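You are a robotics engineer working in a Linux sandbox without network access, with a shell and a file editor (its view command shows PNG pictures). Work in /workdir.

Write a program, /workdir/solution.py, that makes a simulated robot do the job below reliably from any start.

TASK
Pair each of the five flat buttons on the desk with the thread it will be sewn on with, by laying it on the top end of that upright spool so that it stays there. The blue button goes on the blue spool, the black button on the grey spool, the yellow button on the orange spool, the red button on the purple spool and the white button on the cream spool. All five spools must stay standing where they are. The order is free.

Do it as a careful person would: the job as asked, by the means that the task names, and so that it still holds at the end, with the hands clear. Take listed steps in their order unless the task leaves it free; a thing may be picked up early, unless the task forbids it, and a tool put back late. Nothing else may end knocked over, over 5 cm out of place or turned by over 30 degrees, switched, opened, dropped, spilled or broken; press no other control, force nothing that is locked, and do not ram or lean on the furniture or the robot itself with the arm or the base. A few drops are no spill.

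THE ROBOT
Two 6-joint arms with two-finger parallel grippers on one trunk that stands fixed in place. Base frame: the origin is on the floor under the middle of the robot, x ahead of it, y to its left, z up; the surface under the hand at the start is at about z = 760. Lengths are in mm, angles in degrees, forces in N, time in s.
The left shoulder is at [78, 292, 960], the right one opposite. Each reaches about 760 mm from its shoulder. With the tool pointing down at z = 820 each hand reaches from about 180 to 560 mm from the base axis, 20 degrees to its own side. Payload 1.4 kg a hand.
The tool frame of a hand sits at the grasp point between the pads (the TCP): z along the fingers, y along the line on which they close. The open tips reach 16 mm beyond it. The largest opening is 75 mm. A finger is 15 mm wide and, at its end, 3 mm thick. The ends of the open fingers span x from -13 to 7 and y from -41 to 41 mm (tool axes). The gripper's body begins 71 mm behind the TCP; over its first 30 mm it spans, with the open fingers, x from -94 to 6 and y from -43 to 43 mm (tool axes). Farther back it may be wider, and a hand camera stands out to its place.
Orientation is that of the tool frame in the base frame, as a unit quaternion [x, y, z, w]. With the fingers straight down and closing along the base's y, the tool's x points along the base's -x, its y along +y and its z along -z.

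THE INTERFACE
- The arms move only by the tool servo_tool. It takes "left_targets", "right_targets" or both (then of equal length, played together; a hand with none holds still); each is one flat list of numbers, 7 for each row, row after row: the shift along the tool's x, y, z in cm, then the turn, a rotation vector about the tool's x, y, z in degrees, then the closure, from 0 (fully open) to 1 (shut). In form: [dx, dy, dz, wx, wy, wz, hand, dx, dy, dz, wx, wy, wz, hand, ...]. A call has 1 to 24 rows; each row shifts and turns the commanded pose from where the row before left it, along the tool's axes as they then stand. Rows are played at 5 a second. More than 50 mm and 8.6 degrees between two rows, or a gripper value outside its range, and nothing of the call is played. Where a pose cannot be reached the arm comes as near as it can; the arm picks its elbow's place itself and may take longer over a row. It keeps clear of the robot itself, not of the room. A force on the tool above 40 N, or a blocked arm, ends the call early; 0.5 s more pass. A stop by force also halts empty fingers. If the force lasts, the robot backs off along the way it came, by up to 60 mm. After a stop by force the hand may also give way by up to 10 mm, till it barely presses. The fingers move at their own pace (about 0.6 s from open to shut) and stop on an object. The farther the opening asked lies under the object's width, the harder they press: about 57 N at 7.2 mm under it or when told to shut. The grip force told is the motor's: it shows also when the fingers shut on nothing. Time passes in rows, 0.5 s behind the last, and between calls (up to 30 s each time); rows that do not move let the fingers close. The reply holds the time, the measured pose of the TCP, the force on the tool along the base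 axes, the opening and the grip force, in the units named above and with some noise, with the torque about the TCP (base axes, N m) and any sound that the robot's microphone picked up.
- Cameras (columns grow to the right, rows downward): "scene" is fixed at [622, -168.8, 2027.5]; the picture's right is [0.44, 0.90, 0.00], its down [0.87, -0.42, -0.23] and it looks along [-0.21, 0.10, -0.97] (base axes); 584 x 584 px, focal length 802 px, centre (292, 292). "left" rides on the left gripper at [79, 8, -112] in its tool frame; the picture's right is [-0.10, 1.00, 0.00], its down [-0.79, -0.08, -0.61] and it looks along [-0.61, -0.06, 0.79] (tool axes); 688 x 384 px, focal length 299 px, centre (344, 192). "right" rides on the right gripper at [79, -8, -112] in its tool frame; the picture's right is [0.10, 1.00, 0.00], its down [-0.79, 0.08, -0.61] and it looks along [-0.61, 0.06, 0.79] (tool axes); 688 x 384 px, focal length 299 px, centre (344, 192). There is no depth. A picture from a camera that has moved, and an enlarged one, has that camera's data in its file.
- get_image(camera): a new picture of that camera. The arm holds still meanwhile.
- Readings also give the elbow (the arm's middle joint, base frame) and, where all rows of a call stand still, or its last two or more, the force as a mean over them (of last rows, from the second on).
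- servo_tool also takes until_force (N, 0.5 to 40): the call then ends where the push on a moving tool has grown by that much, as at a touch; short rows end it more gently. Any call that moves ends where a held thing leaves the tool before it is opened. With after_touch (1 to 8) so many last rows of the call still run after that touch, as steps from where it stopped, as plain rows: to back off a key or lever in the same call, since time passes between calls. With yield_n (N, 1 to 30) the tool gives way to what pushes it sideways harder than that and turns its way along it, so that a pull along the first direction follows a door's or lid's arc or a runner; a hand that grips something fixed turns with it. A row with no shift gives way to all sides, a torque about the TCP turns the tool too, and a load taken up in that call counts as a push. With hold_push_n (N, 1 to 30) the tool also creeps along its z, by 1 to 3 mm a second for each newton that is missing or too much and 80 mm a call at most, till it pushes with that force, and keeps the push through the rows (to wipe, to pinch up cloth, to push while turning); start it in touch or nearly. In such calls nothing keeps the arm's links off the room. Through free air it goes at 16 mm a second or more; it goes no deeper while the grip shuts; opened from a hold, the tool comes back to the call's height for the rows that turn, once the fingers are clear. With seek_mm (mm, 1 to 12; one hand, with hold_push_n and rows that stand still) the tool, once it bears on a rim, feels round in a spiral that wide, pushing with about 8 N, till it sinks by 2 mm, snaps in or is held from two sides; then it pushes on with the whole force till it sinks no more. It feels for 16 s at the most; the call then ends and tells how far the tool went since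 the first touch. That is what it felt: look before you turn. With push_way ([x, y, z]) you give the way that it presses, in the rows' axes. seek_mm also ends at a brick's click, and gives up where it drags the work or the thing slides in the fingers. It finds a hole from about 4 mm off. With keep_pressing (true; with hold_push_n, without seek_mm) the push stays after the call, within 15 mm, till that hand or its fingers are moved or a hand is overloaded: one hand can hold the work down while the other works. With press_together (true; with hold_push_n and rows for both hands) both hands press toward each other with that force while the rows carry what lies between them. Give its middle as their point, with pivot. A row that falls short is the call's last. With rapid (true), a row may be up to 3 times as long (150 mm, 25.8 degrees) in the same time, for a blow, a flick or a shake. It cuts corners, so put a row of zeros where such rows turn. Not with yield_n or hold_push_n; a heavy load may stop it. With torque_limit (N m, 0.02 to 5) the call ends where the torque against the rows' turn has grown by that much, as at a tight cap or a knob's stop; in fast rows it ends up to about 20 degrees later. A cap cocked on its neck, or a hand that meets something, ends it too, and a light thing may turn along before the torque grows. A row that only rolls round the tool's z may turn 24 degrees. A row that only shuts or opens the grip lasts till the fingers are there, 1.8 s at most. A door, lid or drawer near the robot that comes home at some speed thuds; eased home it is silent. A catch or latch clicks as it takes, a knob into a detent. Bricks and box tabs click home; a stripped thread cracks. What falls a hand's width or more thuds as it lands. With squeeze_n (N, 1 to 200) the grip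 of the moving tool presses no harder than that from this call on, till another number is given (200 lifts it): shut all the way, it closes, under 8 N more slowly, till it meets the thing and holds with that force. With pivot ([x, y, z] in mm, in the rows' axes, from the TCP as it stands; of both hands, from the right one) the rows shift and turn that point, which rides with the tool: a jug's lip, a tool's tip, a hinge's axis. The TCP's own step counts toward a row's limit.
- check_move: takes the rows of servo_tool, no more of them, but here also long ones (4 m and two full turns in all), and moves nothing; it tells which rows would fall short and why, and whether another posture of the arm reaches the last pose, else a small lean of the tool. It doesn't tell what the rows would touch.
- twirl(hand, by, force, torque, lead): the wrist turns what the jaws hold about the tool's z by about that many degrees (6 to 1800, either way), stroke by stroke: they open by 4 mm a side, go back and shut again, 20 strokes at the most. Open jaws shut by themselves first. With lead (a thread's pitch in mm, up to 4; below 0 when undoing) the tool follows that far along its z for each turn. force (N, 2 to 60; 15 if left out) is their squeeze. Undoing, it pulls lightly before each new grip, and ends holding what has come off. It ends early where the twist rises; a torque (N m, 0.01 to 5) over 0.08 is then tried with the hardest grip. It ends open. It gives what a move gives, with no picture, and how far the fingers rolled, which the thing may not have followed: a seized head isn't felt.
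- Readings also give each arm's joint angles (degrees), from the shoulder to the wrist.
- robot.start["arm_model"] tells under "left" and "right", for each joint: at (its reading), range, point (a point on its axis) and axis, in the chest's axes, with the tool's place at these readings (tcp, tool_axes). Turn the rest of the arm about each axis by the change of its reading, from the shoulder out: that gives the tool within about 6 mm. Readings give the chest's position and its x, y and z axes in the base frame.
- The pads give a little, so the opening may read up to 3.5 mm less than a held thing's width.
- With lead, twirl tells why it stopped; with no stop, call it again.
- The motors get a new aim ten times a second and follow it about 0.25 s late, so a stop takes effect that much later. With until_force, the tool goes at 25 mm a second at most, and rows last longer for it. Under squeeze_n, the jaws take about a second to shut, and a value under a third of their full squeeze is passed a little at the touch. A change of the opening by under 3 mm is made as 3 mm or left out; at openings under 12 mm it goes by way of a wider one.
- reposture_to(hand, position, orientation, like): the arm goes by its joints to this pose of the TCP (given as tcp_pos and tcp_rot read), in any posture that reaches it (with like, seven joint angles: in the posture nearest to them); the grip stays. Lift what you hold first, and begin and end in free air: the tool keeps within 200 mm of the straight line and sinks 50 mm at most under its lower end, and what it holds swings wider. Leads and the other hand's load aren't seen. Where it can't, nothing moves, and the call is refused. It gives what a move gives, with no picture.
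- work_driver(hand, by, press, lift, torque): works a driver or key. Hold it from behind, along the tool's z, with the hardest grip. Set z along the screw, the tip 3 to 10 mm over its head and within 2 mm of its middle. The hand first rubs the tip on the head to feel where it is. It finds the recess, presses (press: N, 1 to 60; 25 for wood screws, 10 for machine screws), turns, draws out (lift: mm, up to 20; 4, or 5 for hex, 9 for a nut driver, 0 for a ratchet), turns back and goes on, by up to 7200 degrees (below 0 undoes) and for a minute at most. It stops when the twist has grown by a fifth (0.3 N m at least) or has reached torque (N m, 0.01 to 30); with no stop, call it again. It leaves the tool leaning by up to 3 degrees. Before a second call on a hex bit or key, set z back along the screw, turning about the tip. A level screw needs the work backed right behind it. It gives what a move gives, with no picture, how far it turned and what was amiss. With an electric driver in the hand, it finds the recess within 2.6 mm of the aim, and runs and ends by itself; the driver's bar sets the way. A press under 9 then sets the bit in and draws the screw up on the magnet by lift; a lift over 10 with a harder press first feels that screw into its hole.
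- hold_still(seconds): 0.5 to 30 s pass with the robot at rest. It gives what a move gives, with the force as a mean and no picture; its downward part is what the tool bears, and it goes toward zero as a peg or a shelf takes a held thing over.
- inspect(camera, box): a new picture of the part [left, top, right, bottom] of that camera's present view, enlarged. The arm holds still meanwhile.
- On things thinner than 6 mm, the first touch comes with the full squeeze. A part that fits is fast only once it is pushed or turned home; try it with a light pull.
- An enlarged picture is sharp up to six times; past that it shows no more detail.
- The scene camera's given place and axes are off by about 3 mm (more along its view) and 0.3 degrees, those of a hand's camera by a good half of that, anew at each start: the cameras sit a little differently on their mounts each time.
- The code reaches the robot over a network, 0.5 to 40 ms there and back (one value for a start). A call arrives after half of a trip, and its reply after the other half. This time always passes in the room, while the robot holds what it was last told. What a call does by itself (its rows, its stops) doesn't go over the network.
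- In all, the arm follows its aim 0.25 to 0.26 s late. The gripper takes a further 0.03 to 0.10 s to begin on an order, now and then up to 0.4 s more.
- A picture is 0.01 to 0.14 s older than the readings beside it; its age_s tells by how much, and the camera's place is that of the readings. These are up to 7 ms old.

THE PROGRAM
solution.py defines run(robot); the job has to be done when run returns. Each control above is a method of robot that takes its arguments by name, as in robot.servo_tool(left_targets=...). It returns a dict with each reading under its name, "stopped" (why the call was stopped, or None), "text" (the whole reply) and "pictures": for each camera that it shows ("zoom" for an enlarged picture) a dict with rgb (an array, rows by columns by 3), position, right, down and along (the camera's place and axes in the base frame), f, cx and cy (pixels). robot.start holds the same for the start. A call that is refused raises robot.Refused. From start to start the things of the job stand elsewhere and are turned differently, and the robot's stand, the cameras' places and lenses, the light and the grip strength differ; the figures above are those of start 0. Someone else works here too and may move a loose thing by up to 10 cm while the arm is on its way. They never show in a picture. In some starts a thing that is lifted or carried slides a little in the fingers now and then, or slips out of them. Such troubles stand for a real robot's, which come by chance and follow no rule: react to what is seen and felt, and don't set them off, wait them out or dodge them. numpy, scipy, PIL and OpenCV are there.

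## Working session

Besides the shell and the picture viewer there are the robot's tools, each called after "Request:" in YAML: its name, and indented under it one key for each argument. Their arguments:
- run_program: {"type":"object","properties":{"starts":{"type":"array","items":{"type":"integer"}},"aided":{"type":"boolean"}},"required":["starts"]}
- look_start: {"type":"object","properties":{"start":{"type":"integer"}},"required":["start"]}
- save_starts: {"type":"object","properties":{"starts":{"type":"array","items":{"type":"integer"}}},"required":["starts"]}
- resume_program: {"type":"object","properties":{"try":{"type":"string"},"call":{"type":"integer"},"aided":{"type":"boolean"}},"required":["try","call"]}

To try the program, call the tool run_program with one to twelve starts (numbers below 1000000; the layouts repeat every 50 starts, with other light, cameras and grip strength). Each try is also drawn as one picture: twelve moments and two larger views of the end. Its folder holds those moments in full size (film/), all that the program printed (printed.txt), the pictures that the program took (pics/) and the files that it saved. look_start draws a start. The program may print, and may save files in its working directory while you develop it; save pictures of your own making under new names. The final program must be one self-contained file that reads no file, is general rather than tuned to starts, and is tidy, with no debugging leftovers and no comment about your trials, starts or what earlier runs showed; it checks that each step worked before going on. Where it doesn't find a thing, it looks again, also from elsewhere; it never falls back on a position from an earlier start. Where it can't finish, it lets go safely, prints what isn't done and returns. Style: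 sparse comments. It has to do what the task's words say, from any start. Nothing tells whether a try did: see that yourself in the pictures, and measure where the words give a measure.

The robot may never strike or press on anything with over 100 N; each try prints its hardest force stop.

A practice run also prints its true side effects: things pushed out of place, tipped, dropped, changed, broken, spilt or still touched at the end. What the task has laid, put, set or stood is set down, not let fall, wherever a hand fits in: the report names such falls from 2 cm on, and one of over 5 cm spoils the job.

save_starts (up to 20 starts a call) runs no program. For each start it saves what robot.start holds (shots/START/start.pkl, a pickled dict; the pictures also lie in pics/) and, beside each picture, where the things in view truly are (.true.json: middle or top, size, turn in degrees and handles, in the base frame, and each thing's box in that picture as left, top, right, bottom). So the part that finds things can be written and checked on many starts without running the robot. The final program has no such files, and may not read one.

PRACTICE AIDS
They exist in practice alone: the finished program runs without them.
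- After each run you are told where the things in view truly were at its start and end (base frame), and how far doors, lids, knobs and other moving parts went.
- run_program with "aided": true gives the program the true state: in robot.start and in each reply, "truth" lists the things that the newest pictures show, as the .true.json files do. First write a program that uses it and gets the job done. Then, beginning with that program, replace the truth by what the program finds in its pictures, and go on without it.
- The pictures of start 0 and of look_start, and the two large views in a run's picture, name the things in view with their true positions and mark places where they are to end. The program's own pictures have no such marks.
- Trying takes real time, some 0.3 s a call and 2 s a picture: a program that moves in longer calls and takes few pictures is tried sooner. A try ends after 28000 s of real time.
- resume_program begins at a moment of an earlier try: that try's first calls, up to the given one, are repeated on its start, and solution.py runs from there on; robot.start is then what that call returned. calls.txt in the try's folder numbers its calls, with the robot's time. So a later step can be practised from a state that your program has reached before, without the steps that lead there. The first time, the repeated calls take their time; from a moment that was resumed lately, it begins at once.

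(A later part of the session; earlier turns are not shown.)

```bash
cd /workdir; grep -n "SURVEY\|PLAN\|button: " runs/012_start27/log.txt | cut -c1-150; tail -52 runs/012_start27/log.txt | grep -v dshift | cut -c1-170; grep -h LOOKFAIL runs/012_*/log.txt | cut -c1-170
```

```text
14:SURVEY lost set() paired [] real 27
15:PLAN blue right 12 -3 real 27
23:PLAN blue right 12 -3 real 33
42:blue button: the blue button is not where it was
57:SURVEY lost set() paired [] real 71
58:PLAN black right 18 11 real 71
65:PLAN black right 18 11 real 75
150:SURVEY lost set() paired ['black'] real 148
151:PLAN yellow left 42 -30 real 150
164:PLAN yellow left 42 -30 real 161
265:SURVEY lost {('spool', 'grey')} paired ['yellow'] real 242
266:PLAN red left 12 -22 real 242
271:PLAN red left 12 -22 real 247
349:SURVEY lost {('spool', 'grey')} paired ['yellow', 'red'] real 317
350:PLAN white left 12 -7 real 317
355:PLAN white left 12 -7 real 321
446:SURVEY lost {('spool', 'grey')} paired ['yellow', 'red', 'white'] real 400
451:PLAN blue right 12 1 real 404
456:PLAN blue right 12 1 real 406
531:SURVEY lost {('spool', 'grey')} paired ['blue', 'red', 'white'] real 466
548:SURVEY lost {('spool', 'orange')} paired ['blue', 'black', 'red', 'white'] real 490
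567:SURVEY lost set() paired ['blue', 'black', 'red', 'white'] real 516
575:PLAN yellow right 36 16 real 522
583:PLAN yellow right 36 16 real 527
584:yellow button: the yellow button has moved
594:SURVEY lost {('spool', 'orange')} paired ['blue', 'black', 'red', 'white'] real 548
  travel right to [ 445.8 -104.2  869.9] miss[-0.2 -0.2  3.1] t=296.5
    seen ----- button [ 653.3 -118.9  753.8] lean[-0.6 -1.6] sup[87] vis[90] m0.34 col[26 18 91]
   #106 ok  red button [453.2  21.9 821.7] lean[-1.7 -0.4] sup[100] vis[100] m0.67 col[ 26 155   3] mv[-0.2  0.1]
   #106 OUT yellow button [518.8 -68.5 823.3] lean[-0.5 -0.6] sup[87] vis[100] m0.66 col[ 57  15 132] mv[0. 0.]
   #106 ok  blue button [ 519.3 -250.1  820.1] lean[0.4 0.6] sup[93] vis[100] m0.67 col[ 31 -50 -65] mv[-0.3 -0.4]
   #106 ok  black button [ 479.6 -169.2  800.6] lean[-0.9 -1. ] sup[78] vis[100] m0.44 col[-97  -7 -13] mv[0.5 0.3]
   #107 ok  yellow button [520.  -67.3 823.3] lean[ 0.4 -0.1] sup[100] vis[100] m0.79 col[ 56  15 125] mv[-10.3  14.7]
  travel right to [ 369.3 -141.4  910. ] miss[ 0.5  0.6 -4.4] t=299.7
  travel right to [ 225 -500  960] miss[-0.7  2.6 -1.6] t=303.0
    seen orange spool [ 624.  -113.6  818. ] lean[2.  0.3] sup[52 29 57 56] vis[100 100 100 100] m0.25 col[43 14 91]
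    seen yellow button [522.4 -66.1 819.9] lean[ 0.9 -1.8] sup[100] vis[100] m0.77 col[ 52  16 160]
    seen white button [523.1 193.2 819.9] lean[0.2 0.8] sup[92] vis[100] m0.77 col[68 -4 -7]
    seen blue button [ 521.2 -250.   819.9] lean[ 0.2 -0.1] sup[92] vis[100] m0.67 col[ 27 -75 -75]
    seen red button [454.6  23.9 819.9] lean[0.4 0.4] sup[98] vis[100] m0.67 col[ 27 137   1]
    seen black button [ 468.5 -165.1  819.9] lean[ 0.2 -0.4] sup[92] vis[100] m0.60 col[-113   -4  -10]
    seen ----- button [ 675.3 -306.3  761.9] lean[-0.  -1.5] sup[76] vis[100] m0.47 col[41  3 10]
SURVEY lost set() paired ['blue', 'black', 'red', 'white'] real 516
  travel right to [435.9 -91.1 869.9] miss[ 0.5 -1.1  1.9] t=314.2
    seen ----- button [634.  -53.8 779.2] lean[-0.7 -1.8] sup[68] vis[100] m0.48 col[ 15  19 110]
   #108 ok  yellow button [519.8 -67.5 822.5] lean[ 0.2 -0.6] sup[92] vis[100] m0.70 col[ 61  15 124] mv[-0.1  0. ]
   #108 ok  red button [454.8  23.3 820. ] lean[-0.4 -0.3] sup[100] vis[100] m0.64 col[ 25 147   0] mv[-0.2  0.1]
   #108 ok  blue button [ 519.4 -249.5  822.2] lean[ 0.9 -0.2] sup[95] vis[100] m0.66 col[ 32 -46 -63] mv[-0.4 -0.8]
   #108 ok  black button [ 482.  -169.5  800.8] lean[-0.6 -0.8] sup[84] vis[100] m0.46 col[-93  -7 -12] mv[0.8 0.6]
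PLAN yellow right 36 16 real 522
  travel right to [435.8 -91.1 869.9] miss[-0.3 -0.7  2.4] t=317.6
    seen ----- button [633.9 -53.7 781. ] lean[-1.  -1.7] sup[76] vis[100] m0.49 col[ 13  19 109]
   #109 ok  red button [454.4  24.  819.8] lean[-0.6  0.6] sup[100] vis[100] m0.66 col[ 25 147   1] mv[-0.  -0.1]
   #109 ok  yellow button [519.4 -67.  822.9] lean[ 0.5 -0.4] sup[92] vis[100] m0.70 col[ 59  14 126] mv[ 0.2 -0. ]
   #109 ok  blue button [ 518.6 -249.   822.1] lean[ 1.5 -0.2] sup[93] vis[100] m0.68 col[ 32 -48 -64] mv[-0.  -0.1]
   #109 ok  black button [ 479.  -167.8  804.3] lean[-0.6 -2. ] sup[85] vis[100] m0.44 col[-90  -7 -13] mv[-0.1  0.3]
PLAN yellow right 36 16 real 527
yellow button: the yellow button has moved
  travel right to [ 360.4 -133.8  910. ] miss[ 0.8 -0.  -3.5] t=321.2
  travel right to [ 225 -500  960] miss[-0.7  0.7 -0.7] t=324.5
    seen yellow button [532.7 -81.1 761.9] lean[ 0.7 -1.8] sup[98] vis[100] m0.77 col[ 53  16 159]
    seen white button [523.1 193.2 819.9] lean[0.1 0.8] sup[90] vis[100] m0.77 col[68 -4 -7]
    seen blue button [ 521.3 -250.   819.9] lean[-0.1 -0.2] sup[95] vis[100] m0.68 col[ 26 -74 -75]
    seen red button [454.6  23.9 819.9] lean[0.6 0.2] sup[93] vis[100] m0.67 col[ 29 138   2]
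    seen black button [ 468.5 -165.1  819.9] lean[-0.1  0. ] sup[95] vis[100] m0.60 col[-113   -5   -9]
    seen ----- button [ 675.4 -306.3  761.9] lean[-0.2 -1.3] sup[71] vis[100] m0.47 col[42  3 10]
    seen ----- button [520.9 -66.8 761.9] lean[-0.6 -0.9] sup[70] vis[100] m0.38 col[-43  57  76]
SURVEY lost {('spool', 'orange')} paired ['blue', 'black', 'red', 'white'] real 548
the blue button lies on the blue spool
the black button lies on the grey spool
the yellow button is NOT on the orange spool
the red button lies on the purple spool
the white button lies on the cream spool
end real 548 t 324.5
   #21 LOOKFAIL ('button', 'black') button [ 349.7 -236.1  765.4] lean[0.3 0.3] sup[6] vis[100] m0.09 col[ 3 -2 -1]
   #23 LOOKFAIL ('button', 'black') button [ 339.7 -181.   760.2] lean[-0.4  0.2] sup[14] vis[100] m0.10 col[-4  1  1]
   #5 LOOKFAIL ('button', 'blue') button [ 420.4 -343.8  759.8] lean[-0.1  0.1] sup[6] vis[100] m0.09 col[-5  0  0]
   #22 LOOKFAIL ('button', 'black') button [ 396.2 -139.1  763.7] lean[ 0.1 -0.1] sup[1] vis[100] m0.08 col[ 3 -1  0]
   #5 LOOKFAIL ('button', 'blue') button [ 363.6 -328.4  766.7] lean[-0.  0.] sup[0] vis[100] m0.04 col[-4  0  0]
   #27 LOOKFAIL ('button', 'yellow') button [ 641.1 -202.2  754.8] lean[-2.2 -0.5] sup[59] vis[100] m0.32 col[19 18 93]
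```

```bash
cd /workdir && wc -l src/*.py && cat src/a_head.py src/c_find.py src/e_map.py
```

```text
  101 src/a_head.py
  247 src/b_vision.py
   68 src/c_find.py
  227 src/d_arm.py
  122 src/e_map.py
  342 src/f_job.py
 1107 total
"""Lay each button on the top end of its spool.

The scene camera maps the desk. A hand's camera then measures, against that map, where the
hand truly is, and guides the last millimetres. Lengths are in mm, angles in degrees.
"""
from dataclasses import dataclass

import cv2
import numpy as np
from scipy.optimize import linear_sum_assignment
from scipy.spatial.transform import Rotation

PAIRS = {"blue": "blue", "black": "grey", "yellow": "orange", "red": "purple", "white": "cream"}

# Brightness, redness and yellowness against the grey desk, as logarithms.
COLOURS = {
    ("button", "blue"): (0.1, -0.6, -0.65), ("spool", "blue"): (-0.35, -0.3, -0.7),
    ("button", "black"): (-0.6, -0.07, -0.13), ("spool", "grey"): (-0.45, -0.05, -0.1),
    ("button", "yellow"): (0.4, 0.14, 0.9), ("spool", "orange"): (-0.1, 0.55, 0.55),
    ("button", "red"): (0.0, 0.9, -0.04), ("spool", "purple"): (-0.45, 0.3, -0.7),
    ("button", "white"): (0.5, -0.03, -0.06), ("spool", "cream"): (-0.08, 0.01, 0.09),
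}

UP = np.array([0.0, 0.0, 1.0])
DESK = 760.0
BUTTON_RADIUS, BUTTON_HALF = 10.7, 1.9
SPOOL_RADIUS, SPOOL_HEIGHT = 12.5, 58.0
# A button's place is its middle, a spool's the middle of its top end.
LEVEL = {"button": DESK + BUTTON_HALF, "spool": DESK + SPOOL_HEIGHT}
LAID = LEVEL["spool"] + BUTTON_HALF
WORK_AREA = np.array([[190.0, -480.0], [700.0, 480.0]])

# Outlines: circles as (radius, height), +1 / -1 if paler / darker inside, number of edge samples.
RIM = ([(9.4, -1.9), (10.73, -1.0), (10.6, 0.0), (10.14, 1.0), (9.2, 1.9)], 0, 64)
CORE = ([(6.81, 0.0), (6.81, -3.06)], 1, 48)
BORE = ([(5.46, 0.0)], -1, 24)
SHOULDER = ([(11.25, -3.48)], 0, 32)
THREAD = ([(11.25, -3.48), (12.47, -6.1), (12.47, -52.2), (11.07, -54.9)], 0, 96)
SHAPE = {"button": [RIM], "spool": [CORE, BORE, THREAD, SHOULDER]}

# Corners in the tool frame; a finger's y counts outward from its pad. TIP lies between the lowest two.
TIP = np.array([6.0, 0.0, 16.2])
FINGER_OUTLINE = np.array([[6, 7.43, -10], [6, 2.86, 15.58], [6, 1.98, 16.36], [5.29, 0, 16.15],
                           [-4.35, 0, 16.14], [-5.96, 0, 15.21], [-18.4, 0, 1.35]])
FINGER_END = np.array([[6, 0, 16], [6, 3, 16], [-4, 3, 16], [-4, 0, 16],
                       [6, 0, -10], [6, 7, -10], [-31, 7, -10], [-31, 0, -10]], float)
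FINGER_ROOT = np.vstack([FINGER_END[4:], [[6, 0, -60], [6, 25, -60], [-83, 25, -60], [-83, 0, -60]]])
PALM = np.array([[x, y, z] for z in (-62, -100) for x in (-94, 6) for y in (-55, 55)], float)
CAMERA = np.array([[x, y, z] for x, z in ((6, -95), (100, -92), (118, -118)) for y in (-32, 32)], float)
FULL_OPENING, PICK_GAP, RELEASE_GAP = 75.0, 34.0, 40.0
TRAVEL_HEIGHT = LAID + 42
SQUEEZE = 25
TRIES = 3


class Setback(Exception):
    """A step did not work out; the job goes on from a new look at the desk."""


def unit(v):
    return v / np.linalg.norm(v, axis=-1, keepdims=True)


def turn(vector):
    return Rotation.from_rotvec(vector, degrees=True).as_matrix()


def turn_of(matrix):
    return Rotation.from_matrix(matrix).as_rotvec(degrees=True)


def turn_between(a, b):
    axis = np.cross(a, b)
    sine = np.linalg.norm(axis)
    return axis / max(sine, 1e-9) * np.degrees(np.arctan2(sine, a @ b))


def lean(axis):
    return np.linalg.norm(turn_between(axis, UP))


def across(axis):
    a = unit(np.cross([0, 1, 0] if abs(axis[1]) < 0.8 else [1, 0, 0], axis))
    return a, np.cross(axis, a)


def apart(a, b):
    return np.linalg.norm((np.asarray(a)[..., :2] - np.asarray(b)[..., :2]), axis=-1)


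def square(place, half):
    return np.array([place[:2] - half, place[:2] + half])


def turned_points(circles, place, axis):
    a, b = across(axis)
    angle = np.linspace(0, 2 * np.pi, 72, endpoint=False)[:, None]
    ring = np.cos(angle) * a + np.sin(angle) * b
    return np.concatenate([place + r * ring + h * axis for r, h in circles])


def colours_at(view, sighting, circles):
    pixels = view.project(turned_points(circles, sighting.place, sighting.axis))
    return view.sample(pixels[None])[0][view.shows(pixels)] + 4


def colour_of(view, sighting):
    """Brightness, redness and yellowness of a thing against the grey desk around it, or None if it is hidden."""
    def middling(colours, key, low, high):
        order = np.argsort(key)
        return colours[order[int(low * len(order)):int(high * len(order)) + 1]].mean(axis=0)

    if sighting.kind == "button":
        own = colours_at(view, sighting, [(r, 1.3) for r in (6, 7, 8, 8.7, 9.4)])
        around = colours_at(view, sighting, [(r, -BUTTON_HALF) for r in (17, 22, 28)])
        share = (0.1, 0.45)  # glare only ever makes a button paler
    else:
        own = colours_at(view, sighting, [(r, -3.1) for r in (8.5, 9.3, 10)])
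        around = colours_at(view, sighting, [(r, -SPOOL_HEIGHT) for r in (22, 30, 40)])
        share = (0.15, 0.55)
    if min(len(own), len(around)) < 20:
        return None
    grey = around[np.ptp(np.log(around), axis=1) < 0.4]
    grey = middling(grey, grey.sum(axis=1), 0.4, 0.8) if len(grey) > 30 else np.median(around.max(axis=1))
    r, g, b = np.log(middling(own, own.min(axis=1), *share) / grey)
    return np.array([max(r, g, b), r - g, g - b])


def colour_cost(colour, key):
    usual = np.array(COLOURS[key])
    return np.sum(((colour - usual) / np.r_[0.3, 0.07 + 0.33 * np.abs(usual[1:])]) ** 2)


def is_bare(view, spool):
    """A bare top shows the core as a white ring, paler than the thread round it and the bore in it."""
    ring, thread, bore = (colours_at(view, spool, c) for c in ([(6.1, 0)], [(9.3, -3.2)], [(2, 0), (3.5, 0)]))
    if min(len(ring), len(thread), len(bore)) < 10:
        return False
    pale = np.median(ring.min(axis=1))
    return (pale > 1.4 * np.percentile(thread.min(axis=1), 40) and pale > 1.28 * np.percentile(bore.min(axis=1), 30)
            and np.ptp(np.log(np.median(ring, axis=0))) < 0.35)


def stands_on_spool(view, button):
    before = view.hidden.copy()
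    view.hide(turned_points(RIM[0], button.place, button.axis), 0.8)
    spool = measure(view, "spool", button.place - BUTTON_HALF * UP, reach=5, depth=0.04)
    view.hidden = before
    return spool.sound


def sightings(view, area, raised):
    """Bare spools, buttons on spools (if raised) and buttons on the desk; a spool masks what lies behind it."""
    found = []
    for kind, z in [("spool", LEVEL["spool"])] + raised * [("button", LAID)] + [("button", LEVEL["button"])]:
        for guess in candidates(view, kind, z, area, 8):
            s = measure(view, kind, guess, depth=0.1)
            if not s.sound or s.visible[0] < 0.5 or s.scale < 0.75 or kind == "spool" and not is_bare(view, s):
                continue
            if raised and (abs(s.place[2] - z) > 25 or z == LAID and not stands_on_spool(view, s)):
                continue
            s.colour, s.level = colour_of(view, s), z
            if s.colour is not None:
                found.append(s)
                if z > LEVEL["button"]:
                    view.hide(turned_points(THREAD[0] + RIM[0] * (z == LAID), s.place, s.axis), 0.5)
    return found


class Desk:
    """The map: where each button and spool was last seen, under its kind and colour."""

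    def __init__(self, robot):
        self.robot = robot
        self.places = {}
        self.lost = set(COLOURS)

    def paired(self, name):
        button, spool = self.places.get(("button", name)), self.places.get(("spool", PAIRS[name]))
        return button is not None and spool is not None and button[2] == LAID and apart(button, spool) < 10

    def scene_views(self):
        """Enlarged, overlapping pictures of the work area."""
        whole = View(self.robot.start["pictures"]["scene"])
        x, y = (np.arange(WORK_AREA[0, i], WORK_AREA[1, i], 20) for i in (0, 1))
        grid = np.array([[a, b, DESK + 30] for a in x for b in y])
        pixels = whole.project(grid)
        pixels = pixels[whole.shows(pixels)]
        half, margin = whole.size[0] / 4.8, 45 * whole.scale(grid.mean(axis=0))
        low = np.maximum(pixels.min(axis=0) - margin, 0) + half
        high = np.minimum(pixels.max(axis=0) + margin, whole.size) - half
        count = np.ceil(np.maximum(high - low, 0) / (2 * half - 2 * margin)).astype(int) + 1
        for u in np.linspace(low[0], high[0], count[0]):
            for v in np.linspace(low[1], high[1], count[1]):
                if (np.abs(pixels - [u, v]).max(axis=1) < half - margin).any():
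                    box = [float(value) for value in (u - half, v - half, u + half, v + half)]
                    yield View(self.robot.inspect(camera="scene", box=box)["pictures"]["zoom"])

    def identify(self, seen, doubt):
        """Names sightings by their colour and by where things were last seen."""
        keys = list(COLOURS)
        cost = np.full((len(seen), len(keys) + len(seen)), 1e3)
        for row, s in zip(cost, seen):
            row[len(keys):] = 16 + 20 * s.merit
            for column, key in enumerate(keys):
                if key[0] == s.kind:
                    distance = apart(s.place, self.places[key]) if key in self.places else np.inf
                    row[column] = colour_cost(s.colour, key) + min((distance / doubt) ** 2, 10)
        return {keys[column]: seen[row] for row, column in zip(*linear_sum_assignment(cost)) if column < len(keys)}

    def survey(self):
        """Maps the desk anew with the scene camera."""
        seen = []
        for view in self.scene_views():
            for s in sightings(view, WORK_AREA, raised=False):
                top = view.on_level(s.place, LAID)
                if s.kind == "button" and any(self.paired(name) and apart(top, self.places["button", name]) < 9
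                                              for name in PAIRS):
                    s.level = LAID
                s.place = np.r_[view.on_level(s.place, s.level)[:2], s.level]
                seen.append(s)
        seen.sort(key=lambda s: (s.kind == "button", -s.merit))
        seen = [s for i, s in enumerate(seen) if all(apart(s.place, other.place) > 15 for other in seen[:i])]
        self.lost = set(COLOURS)
        for (kind, name), s in self.identify(seen, 6).items():
            if kind == "spool" or s.level == LAID or not self.paired(name):
                self.note((kind, name), s.place)

    def note(self, key, place):
        """Enters a place. A bare spool bears no button; a raised button has its spool under it."""
        name = next(name for name in PAIRS if key in (("button", name), ("spool", PAIRS[name])))
        button, spool = ("button", name), ("spool", PAIRS[name])
        if key == spool and self.paired(name):
            self.places[button] = np.r_[self.places[button][:2], LEVEL["button"]]
            self.lost.add(button)
        self.places[key] = place
        self.lost.discard(key)
        if place[2] == LAID and spool in self.lost:
            self.lost.discard(spool)
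            if not self.paired(name):
                self.places[spool] = np.r_[place[:2], LEVEL["spool"]]

    def register(self, arm, seen, sure):
        """Corrects the hand's pose and the map from named sightings, and returns those that fit.

        Only a sure sighting may put a thing in a new place.
        """
        anywhere = 300.0
        slack = {key: 1.0 if key in self.places else anywhere for key in seen if sure or key in self.places}
        while slack:
            terms = {}
            for key in slack:
                s = seen[key]
                slope = np.eye(5, 6)
                slope[:3, 3:] = np.cross(np.eye(3), np.radians(s.place - arm.to_map(np.zeros(3)))).T
                mapped = np.r_[self.places.get(key, s.place)[:2], s.level]
                miss = np.r_[mapped - s.place, turn_between(s.axis, UP)[:2]]
                tilt = 0.2 if s.kind == "spool" else 0.8
                noise = 6 * s.spread + np.diag([slack[key], slack[key], 0.3, tilt, tilt]) ** 2
                terms[key] = slope, miss, noise, mapped
            doubt = np.linalg.inv(np.linalg.inv(arm.doubt)
                                  + sum(h.T @ np.linalg.solve(n, h) for h, _, n, _ in terms.values()))
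            error = doubt @ sum(h.T @ np.linalg.solve(n, m) for h, m, n, _ in terms.values())
            surprise = {key: (m - h @ error) @ np.linalg.solve(n - h @ doubt @ h.T, m - h @ error)
                        for key, (h, m, n, _) in terms.items()}
            worst = max(surprise, key=surprise.get)
            if surprise[worst] < 25:
                arm.correct(error, doubt)
                for key, (h, m, n, mapped) in terms.items():
                    self.note(key, mapped - np.r_[slack[key] ** 2 * np.linalg.solve(n, m - h @ error)[:2], 0])
                break
            if sure and slack[worst] < anywhere:
                slack[worst] = anywhere
            else:
                del slack[worst]
        return set(slack)

    def clearance(self, points, but):
        """The least distance from points to the things on the desk."""
        least = np.inf
        for key, place in self.places.items():
            if key != but:
                radius = SPOOL_RADIUS if key[0] == "spool" else BUTTON_RADIUS
                top = place[2] + (BUTTON_HALF if key[0] == "button" else 0)
                aside, above = apart(points, place) - radius, points[:, 2] - top
                gaps = np.where(above > 0, np.hypot(np.maximum(aside, 0), above), np.maximum(aside, above))
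                # To brush a button on the desk does no harm; to brush a spool topples it.
                least = min(least, gaps.min() + (8 if place[2] == LEVEL["button"] else 0))
        return least
```

```bash
cd /workdir && cat src/f_job.py
```

```text
def hand_points(opening):
    """Points all over the underside of the fingers, the palm and the camera, from between the tips."""
    def fill(corners):
        a, b = (corners[i] for i in np.triu_indices(len(corners), 1))
        return np.vstack([a + share * (b - a) for share in np.linspace(0, 1, 9)])

    parts = [finger(corners, side, opening) for corners in (FINGER_END, FINGER_ROOT) for side in (-1, 1)]
    return np.unique(np.vstack([fill(part) for part in parts + [PALM[:4], CAMERA]]), axis=0) - TIP


def at_height(place, z):
    return np.r_[place[:2], z]


class Job:
    def __init__(self, robot):
        self.arms = [Arm(robot, side) for side in ("left", "right")]
        self.desk = Desk(robot)
        self.body = np.vstack([hand_points(gap) for gap in (2 * BUTTON_RADIUS, RELEASE_GAP)])
        self.confirmed = set()  # laid buttons that a hand has seen since anything was last handled
        self.setbacks = Setback, robot.Refused

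    # Looking

    def look_at(self, arm, key, place, level):
        """A close look at one thing; tells whether it is there."""
        reach = min(6 + 2 * np.sqrt(np.diag(arm.doubt)[:3].max()), 22)
        middle, span = (place, 34 + 2 * reach) if key[0] == "button" else (place - 22 * UP, 70 + 2 * reach)
        view = arm.look(middle, span)
        fits = [measure(view, key[0], place, reach=r, depth=r / 200) for r in (2.5, reach)]
        s = max(fits, key=lambda s: s.sound + s.merit - 0.004 * np.linalg.norm(s.place - place))
        self.last = s
        s.colour, s.level = colour_of(view, s), level
        if not s.sound:
            return False
        if key not in self.desk.places or np.linalg.norm(s.place - self.desk.places[key]) > 12:
            if s.support[0] < 0.75 or s.colour is None or colour_cost(s.colour, key) > 18:
                return False
        return key in self.desk.register(arm, {key: s}, sure=True)

    def look_around(self, arm, place, wanted=None):
        """A wide look from the hand, and a close one at what matters and seems out of place; returns what was found."""
        seen = self.desk.identify(sightings(arm.look(), square(place, 200), raised=True), 20)
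        from_hand = {key: arm.to_tool(s.place) for key, s in seen.items()}
        found = self.desk.register(arm, seen, sure=False)
        for key, s in seen.items():
            if key not in found and (key == wanted or key in self.desk.lost or s.kind == "spool"):
                if self.look_at(arm, key, arm.to_map(from_hand[key]), s.level):
                    found.add(key)
        return found

    def fix_on(self, arm, key):
        """Measures the hand against a thing that should be where the map has it."""
        place = self.desk.places[key]
        if not (self.look_at(arm, key, place, place[2]) or key in self.look_around(arm, place, key)):
            self.desk.lost.add(key)
            raise Setback(f"the {key[1]} {key[0]} is not where it was")
        self.expect(key, place)

    def expect(self, key, place):
        if np.linalg.norm(self.desk.places[key] - place) > 10:
            raise Setback(f"the {key[1]} {key[0]} has moved")

    def view_from(self, arm, place, wanted=None):
        """Looks at a place from a little short of it, high above the spools."""
        heading = 0.6 * arm.bearing(place)
        for tilt, back in [(5, 90), (5, 50), (5, 10), (20, 90), (35, 110), (45, 180)]:
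            rotation = attitude(heading, tilt)
            spot = at_height(place - back * turn([0, 0, heading])[:, 0], TRAVEL_HEIGHT + 8)
            if (spot[0] > 250 or back == 10) and arm.posture(TIP, spot, rotation) is not None:
                for other in self.arms:
                    if other is not arm:
                        other.park()
                arm.rise()
                arm.travel(TIP, spot, rotation)
                if not arm.calibrated and arm.gap == FULL_OPENING:
                    arm.calibrate()
                return self.look_around(arm, place, wanted)
        return set()

    def search(self, key, arm=None, most=16):
        """Looks for a lost thing with the hands' cameras, first near where it was."""
        spots = [np.array([x, y, DESK]) for x in (340, 470, 600) for y in range(-360, 361, 180)]
        if key in self.desk.places:
            last = self.desk.places[key]
            spots = [last] + sorted(spots, key=lambda spot: apart(spot, last))
        for spot in spots[:most]:
            if key in self.desk.lost:
                self.view_from(arm or self.arms[int(spot[1] < 0)], spot)
        if key in self.desk.lost:
            raise Setback(f"the {key[1]} {key[0]} cannot be found")

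    # Planning

    def best_heading(self, arm, key, place, tilt):
        """Cost and heading of the roomiest way to bring the fingertips to a place at a thing."""
        usual, options = 0.6 * arm.bearing(place), []
        line_of_sight = np.linspace(0, 1, 20)[:, None] * (arm.camera_place - TIP)
        for heading in usual + np.arange(-80, 81, 8):
            room, sight = (self.desk.clearance(place + points @ attitude(heading, tilt).T, key)
                           for points in (self.body, line_of_sight))
            if room > 1:
                cost = max(15 - room, 0) ** 2 + 5 * max(11 - sight, 0) + ((heading - usual) / 12) ** 2
                options.append((cost, heading))
        for cost, heading in sorted(options):
            if all(arm.posture(TIP, at_height(place, z), attitude(heading, tilt)) is not None
                   for z in (TRAVEL_HEIGHT, place[2])):
                return cost, heading
        return np.inf, None

    def plan(self, name, arms):
        """Arm, tilt and heading to pick a button; the tilt stays, so it must reach the spool too."""
        button, spool = ("button", name), ("spool", PAIRS[name])
        top, spot = self.desk.places[spool], at_height(self.desk.places[button], DESK)
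        least, best = np.inf, None
        for arm in sorted(arms, key=lambda arm: apart(top, arm.joint_points[0])):
            for tilt in (12, 18, 6, 24, 30, 36, 42):
                cost = ((tilt - 12) / 5) ** 2 + apart(top, arm.joint_points[0]) / 10
                if cost < least:
                    cost += self.best_heading(arm, spool, top, tilt)[0]
                if cost < least:
                    more, heading = self.best_heading(arm, button, spot, tilt)
                    if cost + more < least:
                        least, best = cost + more, (arm, tilt, heading)
        if best is None:
            raise Setback(f"no hand can get at the {name} button and reach its spool")
        return best

    # Handling

    def offset(self, arm, key, point):
        return arm.to_map(point) - self.desk.places[key]

    def home_in(self, arm, key, point, rotation, height, within):
        """Brings a point of the tool to a height over a thing, by sight."""
        for attempt in range(8):
            arm.step(point, self.desk.places[key] + height * UP, rotation)
            self.fix_on(arm, key)
            miss = self.offset(arm, key, point) - height * UP
            if max(np.linalg.norm(miss[:2]) / within, abs(miss[2]) / (2 + 0.1 * height)) < 1 + 0.15 * attempt:
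                return
        raise Setback(f"the {arm.side} hand does not settle over the {key[1]} {key[0]}")

    def check_hold(self, arm):
        """Measures where the button sits between the fingers."""
        if not 18 < arm.opening < 23:
            raise Setback("the fingers do not hold the button by its rim")
        place, axis = arm.to_map(arm.held[0]), arm.rotation @ arm.held[1]
        view = arm.look(place, 48, masked=False)
        fits = [measure(view, "button", place, turn(angle * arm.rotation[:, 1]) @ axis, 9, 0.05, 8)
                for angle in (0, -5, 5, -12, 12, -22, 22)]
        s = max(fits, key=lambda s: s.merit - 0.01 * np.linalg.norm(s.place - place))
        if s.sound:
            # The picture tells the direction well and the range poorly: keep the range unless the button has slid.
            ray = unit(s.place - view.eye)
            slid = 1.5 * max(np.linalg.norm(np.cross(ray, s.place - place)) - 0.8, 0)
            back = (ray * [1, 1, 5]) @ (place - s.place) / ((ray * [1, 1, 5]) @ ray)
            place = s.place + ray * (back - np.clip(back, -slid, slid))
            axis = s.axis if np.linalg.norm(turn_between(axis, s.axis)) > 8 else unit(2 * axis + s.axis)
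            arm.held = arm.to_tool(place), arm.rotation.T @ axis
        self.last = s

    def pick(self, name):
        key = ("button", name)
        arm = self.plan(name, self.arms)[0]
        if key not in self.view_from(arm, self.desk.places[key], key):
            self.fix_on(arm, key)
        _, tilt, heading = self.plan(name, [arm])
        rotation = attitude(heading, tilt)
        # The middle of the strip of the leaning pads that is level with the button's rim.
        grip = TIP + attitude(0, tilt).T @ [0.5 + min(1.4 / np.tan(np.radians(2 * tilt)), 4), 0, BUTTON_HALF]
        place = at_height(self.desk.places[key], LEVEL["button"])
        self.expect(key, place)
        arm.gap = PICK_GAP
        arm.travel(grip, at_height(place, TRAVEL_HEIGHT), rotation)
        arm.step(grip, at_height(place, LAID + 22), rotation)
        self.look_around(arm, place, key)
        self.expect(key, place)
        if self.desk.clearance(at_height(place, DESK) + self.body @ rotation.T, key) < -1:
            raise Setback(f"there is no room at the {name} button")
        self.home_in(arm, key, grip, rotation, 68, 3)
        self.home_in(arm, key, grip, rotation, 35, 2.5)
        for attempt in range(4):
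            self.home_in(arm, key, grip, rotation, 10, 1.5)
            arm.touch_down(grip, self.desk.places[key], rotation)
            self.fix_on(arm, key)
            miss = turn([0, 0, heading]).T @ self.offset(arm, key, grip)
            if np.all(np.abs(miss) < np.array([1.8, 2.5, 2.5]) * (1 + 0.2 * attempt)):
                break
            arm.step(grip, arm.to_map(grip) + 10 * UP, rotation, learn=0)
        else:
            raise Setback(f"the fingers do not come down round the {name} button")
        arm.set_gap(0, squeeze_n=SQUEEZE)
        if not 19.5 < arm.opening < 22.5:
            raise Setback(f"the fingers have not shut on the {name} button")
        place = self.desk.places.pop(key)
        arm.held = arm.to_tool(at_height(place, arm.to_map(grip)[2])), arm.rotation.T @ UP
        arm.grip = key, place, tilt
        self.check_hold(arm)
        arm.rise()
        self.check_hold(arm)
        return arm

    def level_attitude(self, arm, key):
        """An attitude in which the held button lies about level over a spool, and the fingertips clear the thread."""
        (place, axis), tilt = arm.held, arm.grip[2]
        pitch = np.degrees(np.arctan2(-axis[0], -axis[2]))
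        level = pitch if abs(pitch - tilt) > 6 else tilt
        for tilt in np.clip(level + np.array([0, 5, -5, 10, -10]), -5, 45):
            heading = self.best_heading(arm, key, self.desk.places[key], tilt)[1]
            if heading is not None:
                rotation = attitude(heading, tilt)
                if lean(rotation @ axis) < 12 and (rotation @ (place - TIP))[2] < BUTTON_HALF + 3:
                    return rotation
        raise Setback(f"the {arm.side} hand cannot bring the button level over the {key[1]} spool")

    def lower_onto(self, arm, key):
        """Brings the held button to just above a spool's top."""
        def underside():
            return arm.held[0] - BUTTON_HALF * arm.held[1]

        def check_level():
            self.check_hold(arm)
            if lean(rotation @ arm.held[1]) > 15:
                raise Setback("the button has turned in the fingers")

        self.search(key, arm, most=5)
        rotation = self.level_attitude(arm, key)
        arm.rise()
        place = self.desk.places[key]
        arm.travel(arm.held[0], at_height(place, TRAVEL_HEIGHT), rotation)
        self.look_around(arm, place, key)
        self.expect(key, place)
        check_level()
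        self.home_in(arm, key, underside(), rotation, 24, 2)
        for _ in range(4):
            check_level()
            self.home_in(arm, key, underside(), rotation, 9, 1.3)
            for _ in range(6):
                gap = self.offset(arm, key, underside())[2]
                if gap < 2:
                    break
                arm.step(underside(), self.desk.places[key] + max(gap - 3.5, 1) * UP, rotation)
            check_level()
            self.fix_on(arm, key)
            miss = self.offset(arm, key, underside())
            if np.linalg.norm(miss[:2]) < 2 and miss[2] < 3.2:
                return
            arm.step(TIP, arm.to_map(TIP) + 12 * UP, rotation, learn=0)
        raise Setback(f"the button does not come to rest over the {key[1]} spool")

    def let_go(self, arm, gap, place):
        """Opens the fingers, and enters where the button that they had is to be expected."""
        if arm.held:
            self.desk.places[arm.grip[0]], arm.held = place, None
        arm.set_gap(gap)

    def lay(self, arm, name):
        button, spool = ("button", name), ("spool", PAIRS[name])
        for attempts_left in range(4, -1, -1):
            try:
                self.lower_onto(arm, spool)
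                break
            except Setback as setback:
                if not attempts_left or not arm.holding:
                    raise
                print(f"{setback}; coming in again")
                arm.rise()
        self.let_go(arm, RELEASE_GAP, at_height(self.desk.places[spool], LAID))
        arm.rise()
        self.fix_on(arm, button)

    def put_back(self, arm):
        """Sets the held button down on the desk, where it came from or on a free spot near by."""
        key, origin, tilt = arm.grip
        self.view_from(arm, origin)
        for shift in [(0, 0), *((x, y) for y in (0, 40, -40, 80, -80) for x in (20, -20, 50))]:
            spot = np.r_[origin[:2] + shift, DESK]
            heading = self.best_heading(arm, key, spot, tilt)[1]
            if heading is not None and self.desk.clearance(spot[None], key) > 15:
                break
        else:
            raise Setback("there is no free spot for the button")
        rotation, spot = attitude(heading, tilt), at_height(spot, LEVEL["button"])
        arm.rise()
        arm.travel(arm.held[0], at_height(spot, TRAVEL_HEIGHT), rotation)
        for height in (80, 60, 30, 12):
            arm.step(arm.held[0], spot + height * UP, rotation)
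            if height >= 60:
                self.look_around(arm, spot)
        arm.touch_down(arm.held[0], spot, rotation)
        self.let_go(arm, PICK_GAP, spot)

    def pair(self, name, again):
        button, spool = ("button", name), ("spool", PAIRS[name])
        if again:
            self.desk.lost.add(button)
        self.search(button)
        self.search(spool)
        if self.desk.paired(name):
            self.confirmed.add(name)
        else:
            self.confirmed.clear()
            self.lay(self.pick(name), name)

    def clear_hands(self):
        """Puts down what is held and parks the arms."""
        for arm in self.arms:
            for _ in range(3):
                try:
                    if arm.holding:
                        self.put_back(arm)
                    elif arm.gap < PICK_GAP:
                        self.let_go(arm, PICK_GAP, arm.held and arm.grip[1])
                    arm.park()
                    break
                except self.setbacks as setback:
                    print(setback)

    def done(self, name):
        return self.desk.paired(name) and (name in self.confirmed or ("button", name) not in self.desk.lost)


def run(robot):
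    job = Job(robot)
    tries = dict.fromkeys(PAIRS, 0)
    while True:
        job.clear_hands()
        job.desk.survey()
        waiting = [name for name in PAIRS if not job.done(name) and tries[name] < TRIES]
        if not waiting:
            break
        name = min(waiting, key=lambda name: (job.desk.paired(name), tries[name]))
        tries[name] += 1
        try:
            job.pair(name, again=tries[name] > 1)
        except job.setbacks as setback:
            print(f"{name} button: {setback}")
    for name, spool in PAIRS.items():
        print(f"the {name} button {'lies' if job.done(name) else 'is NOT'} on the {spool} spool")
```

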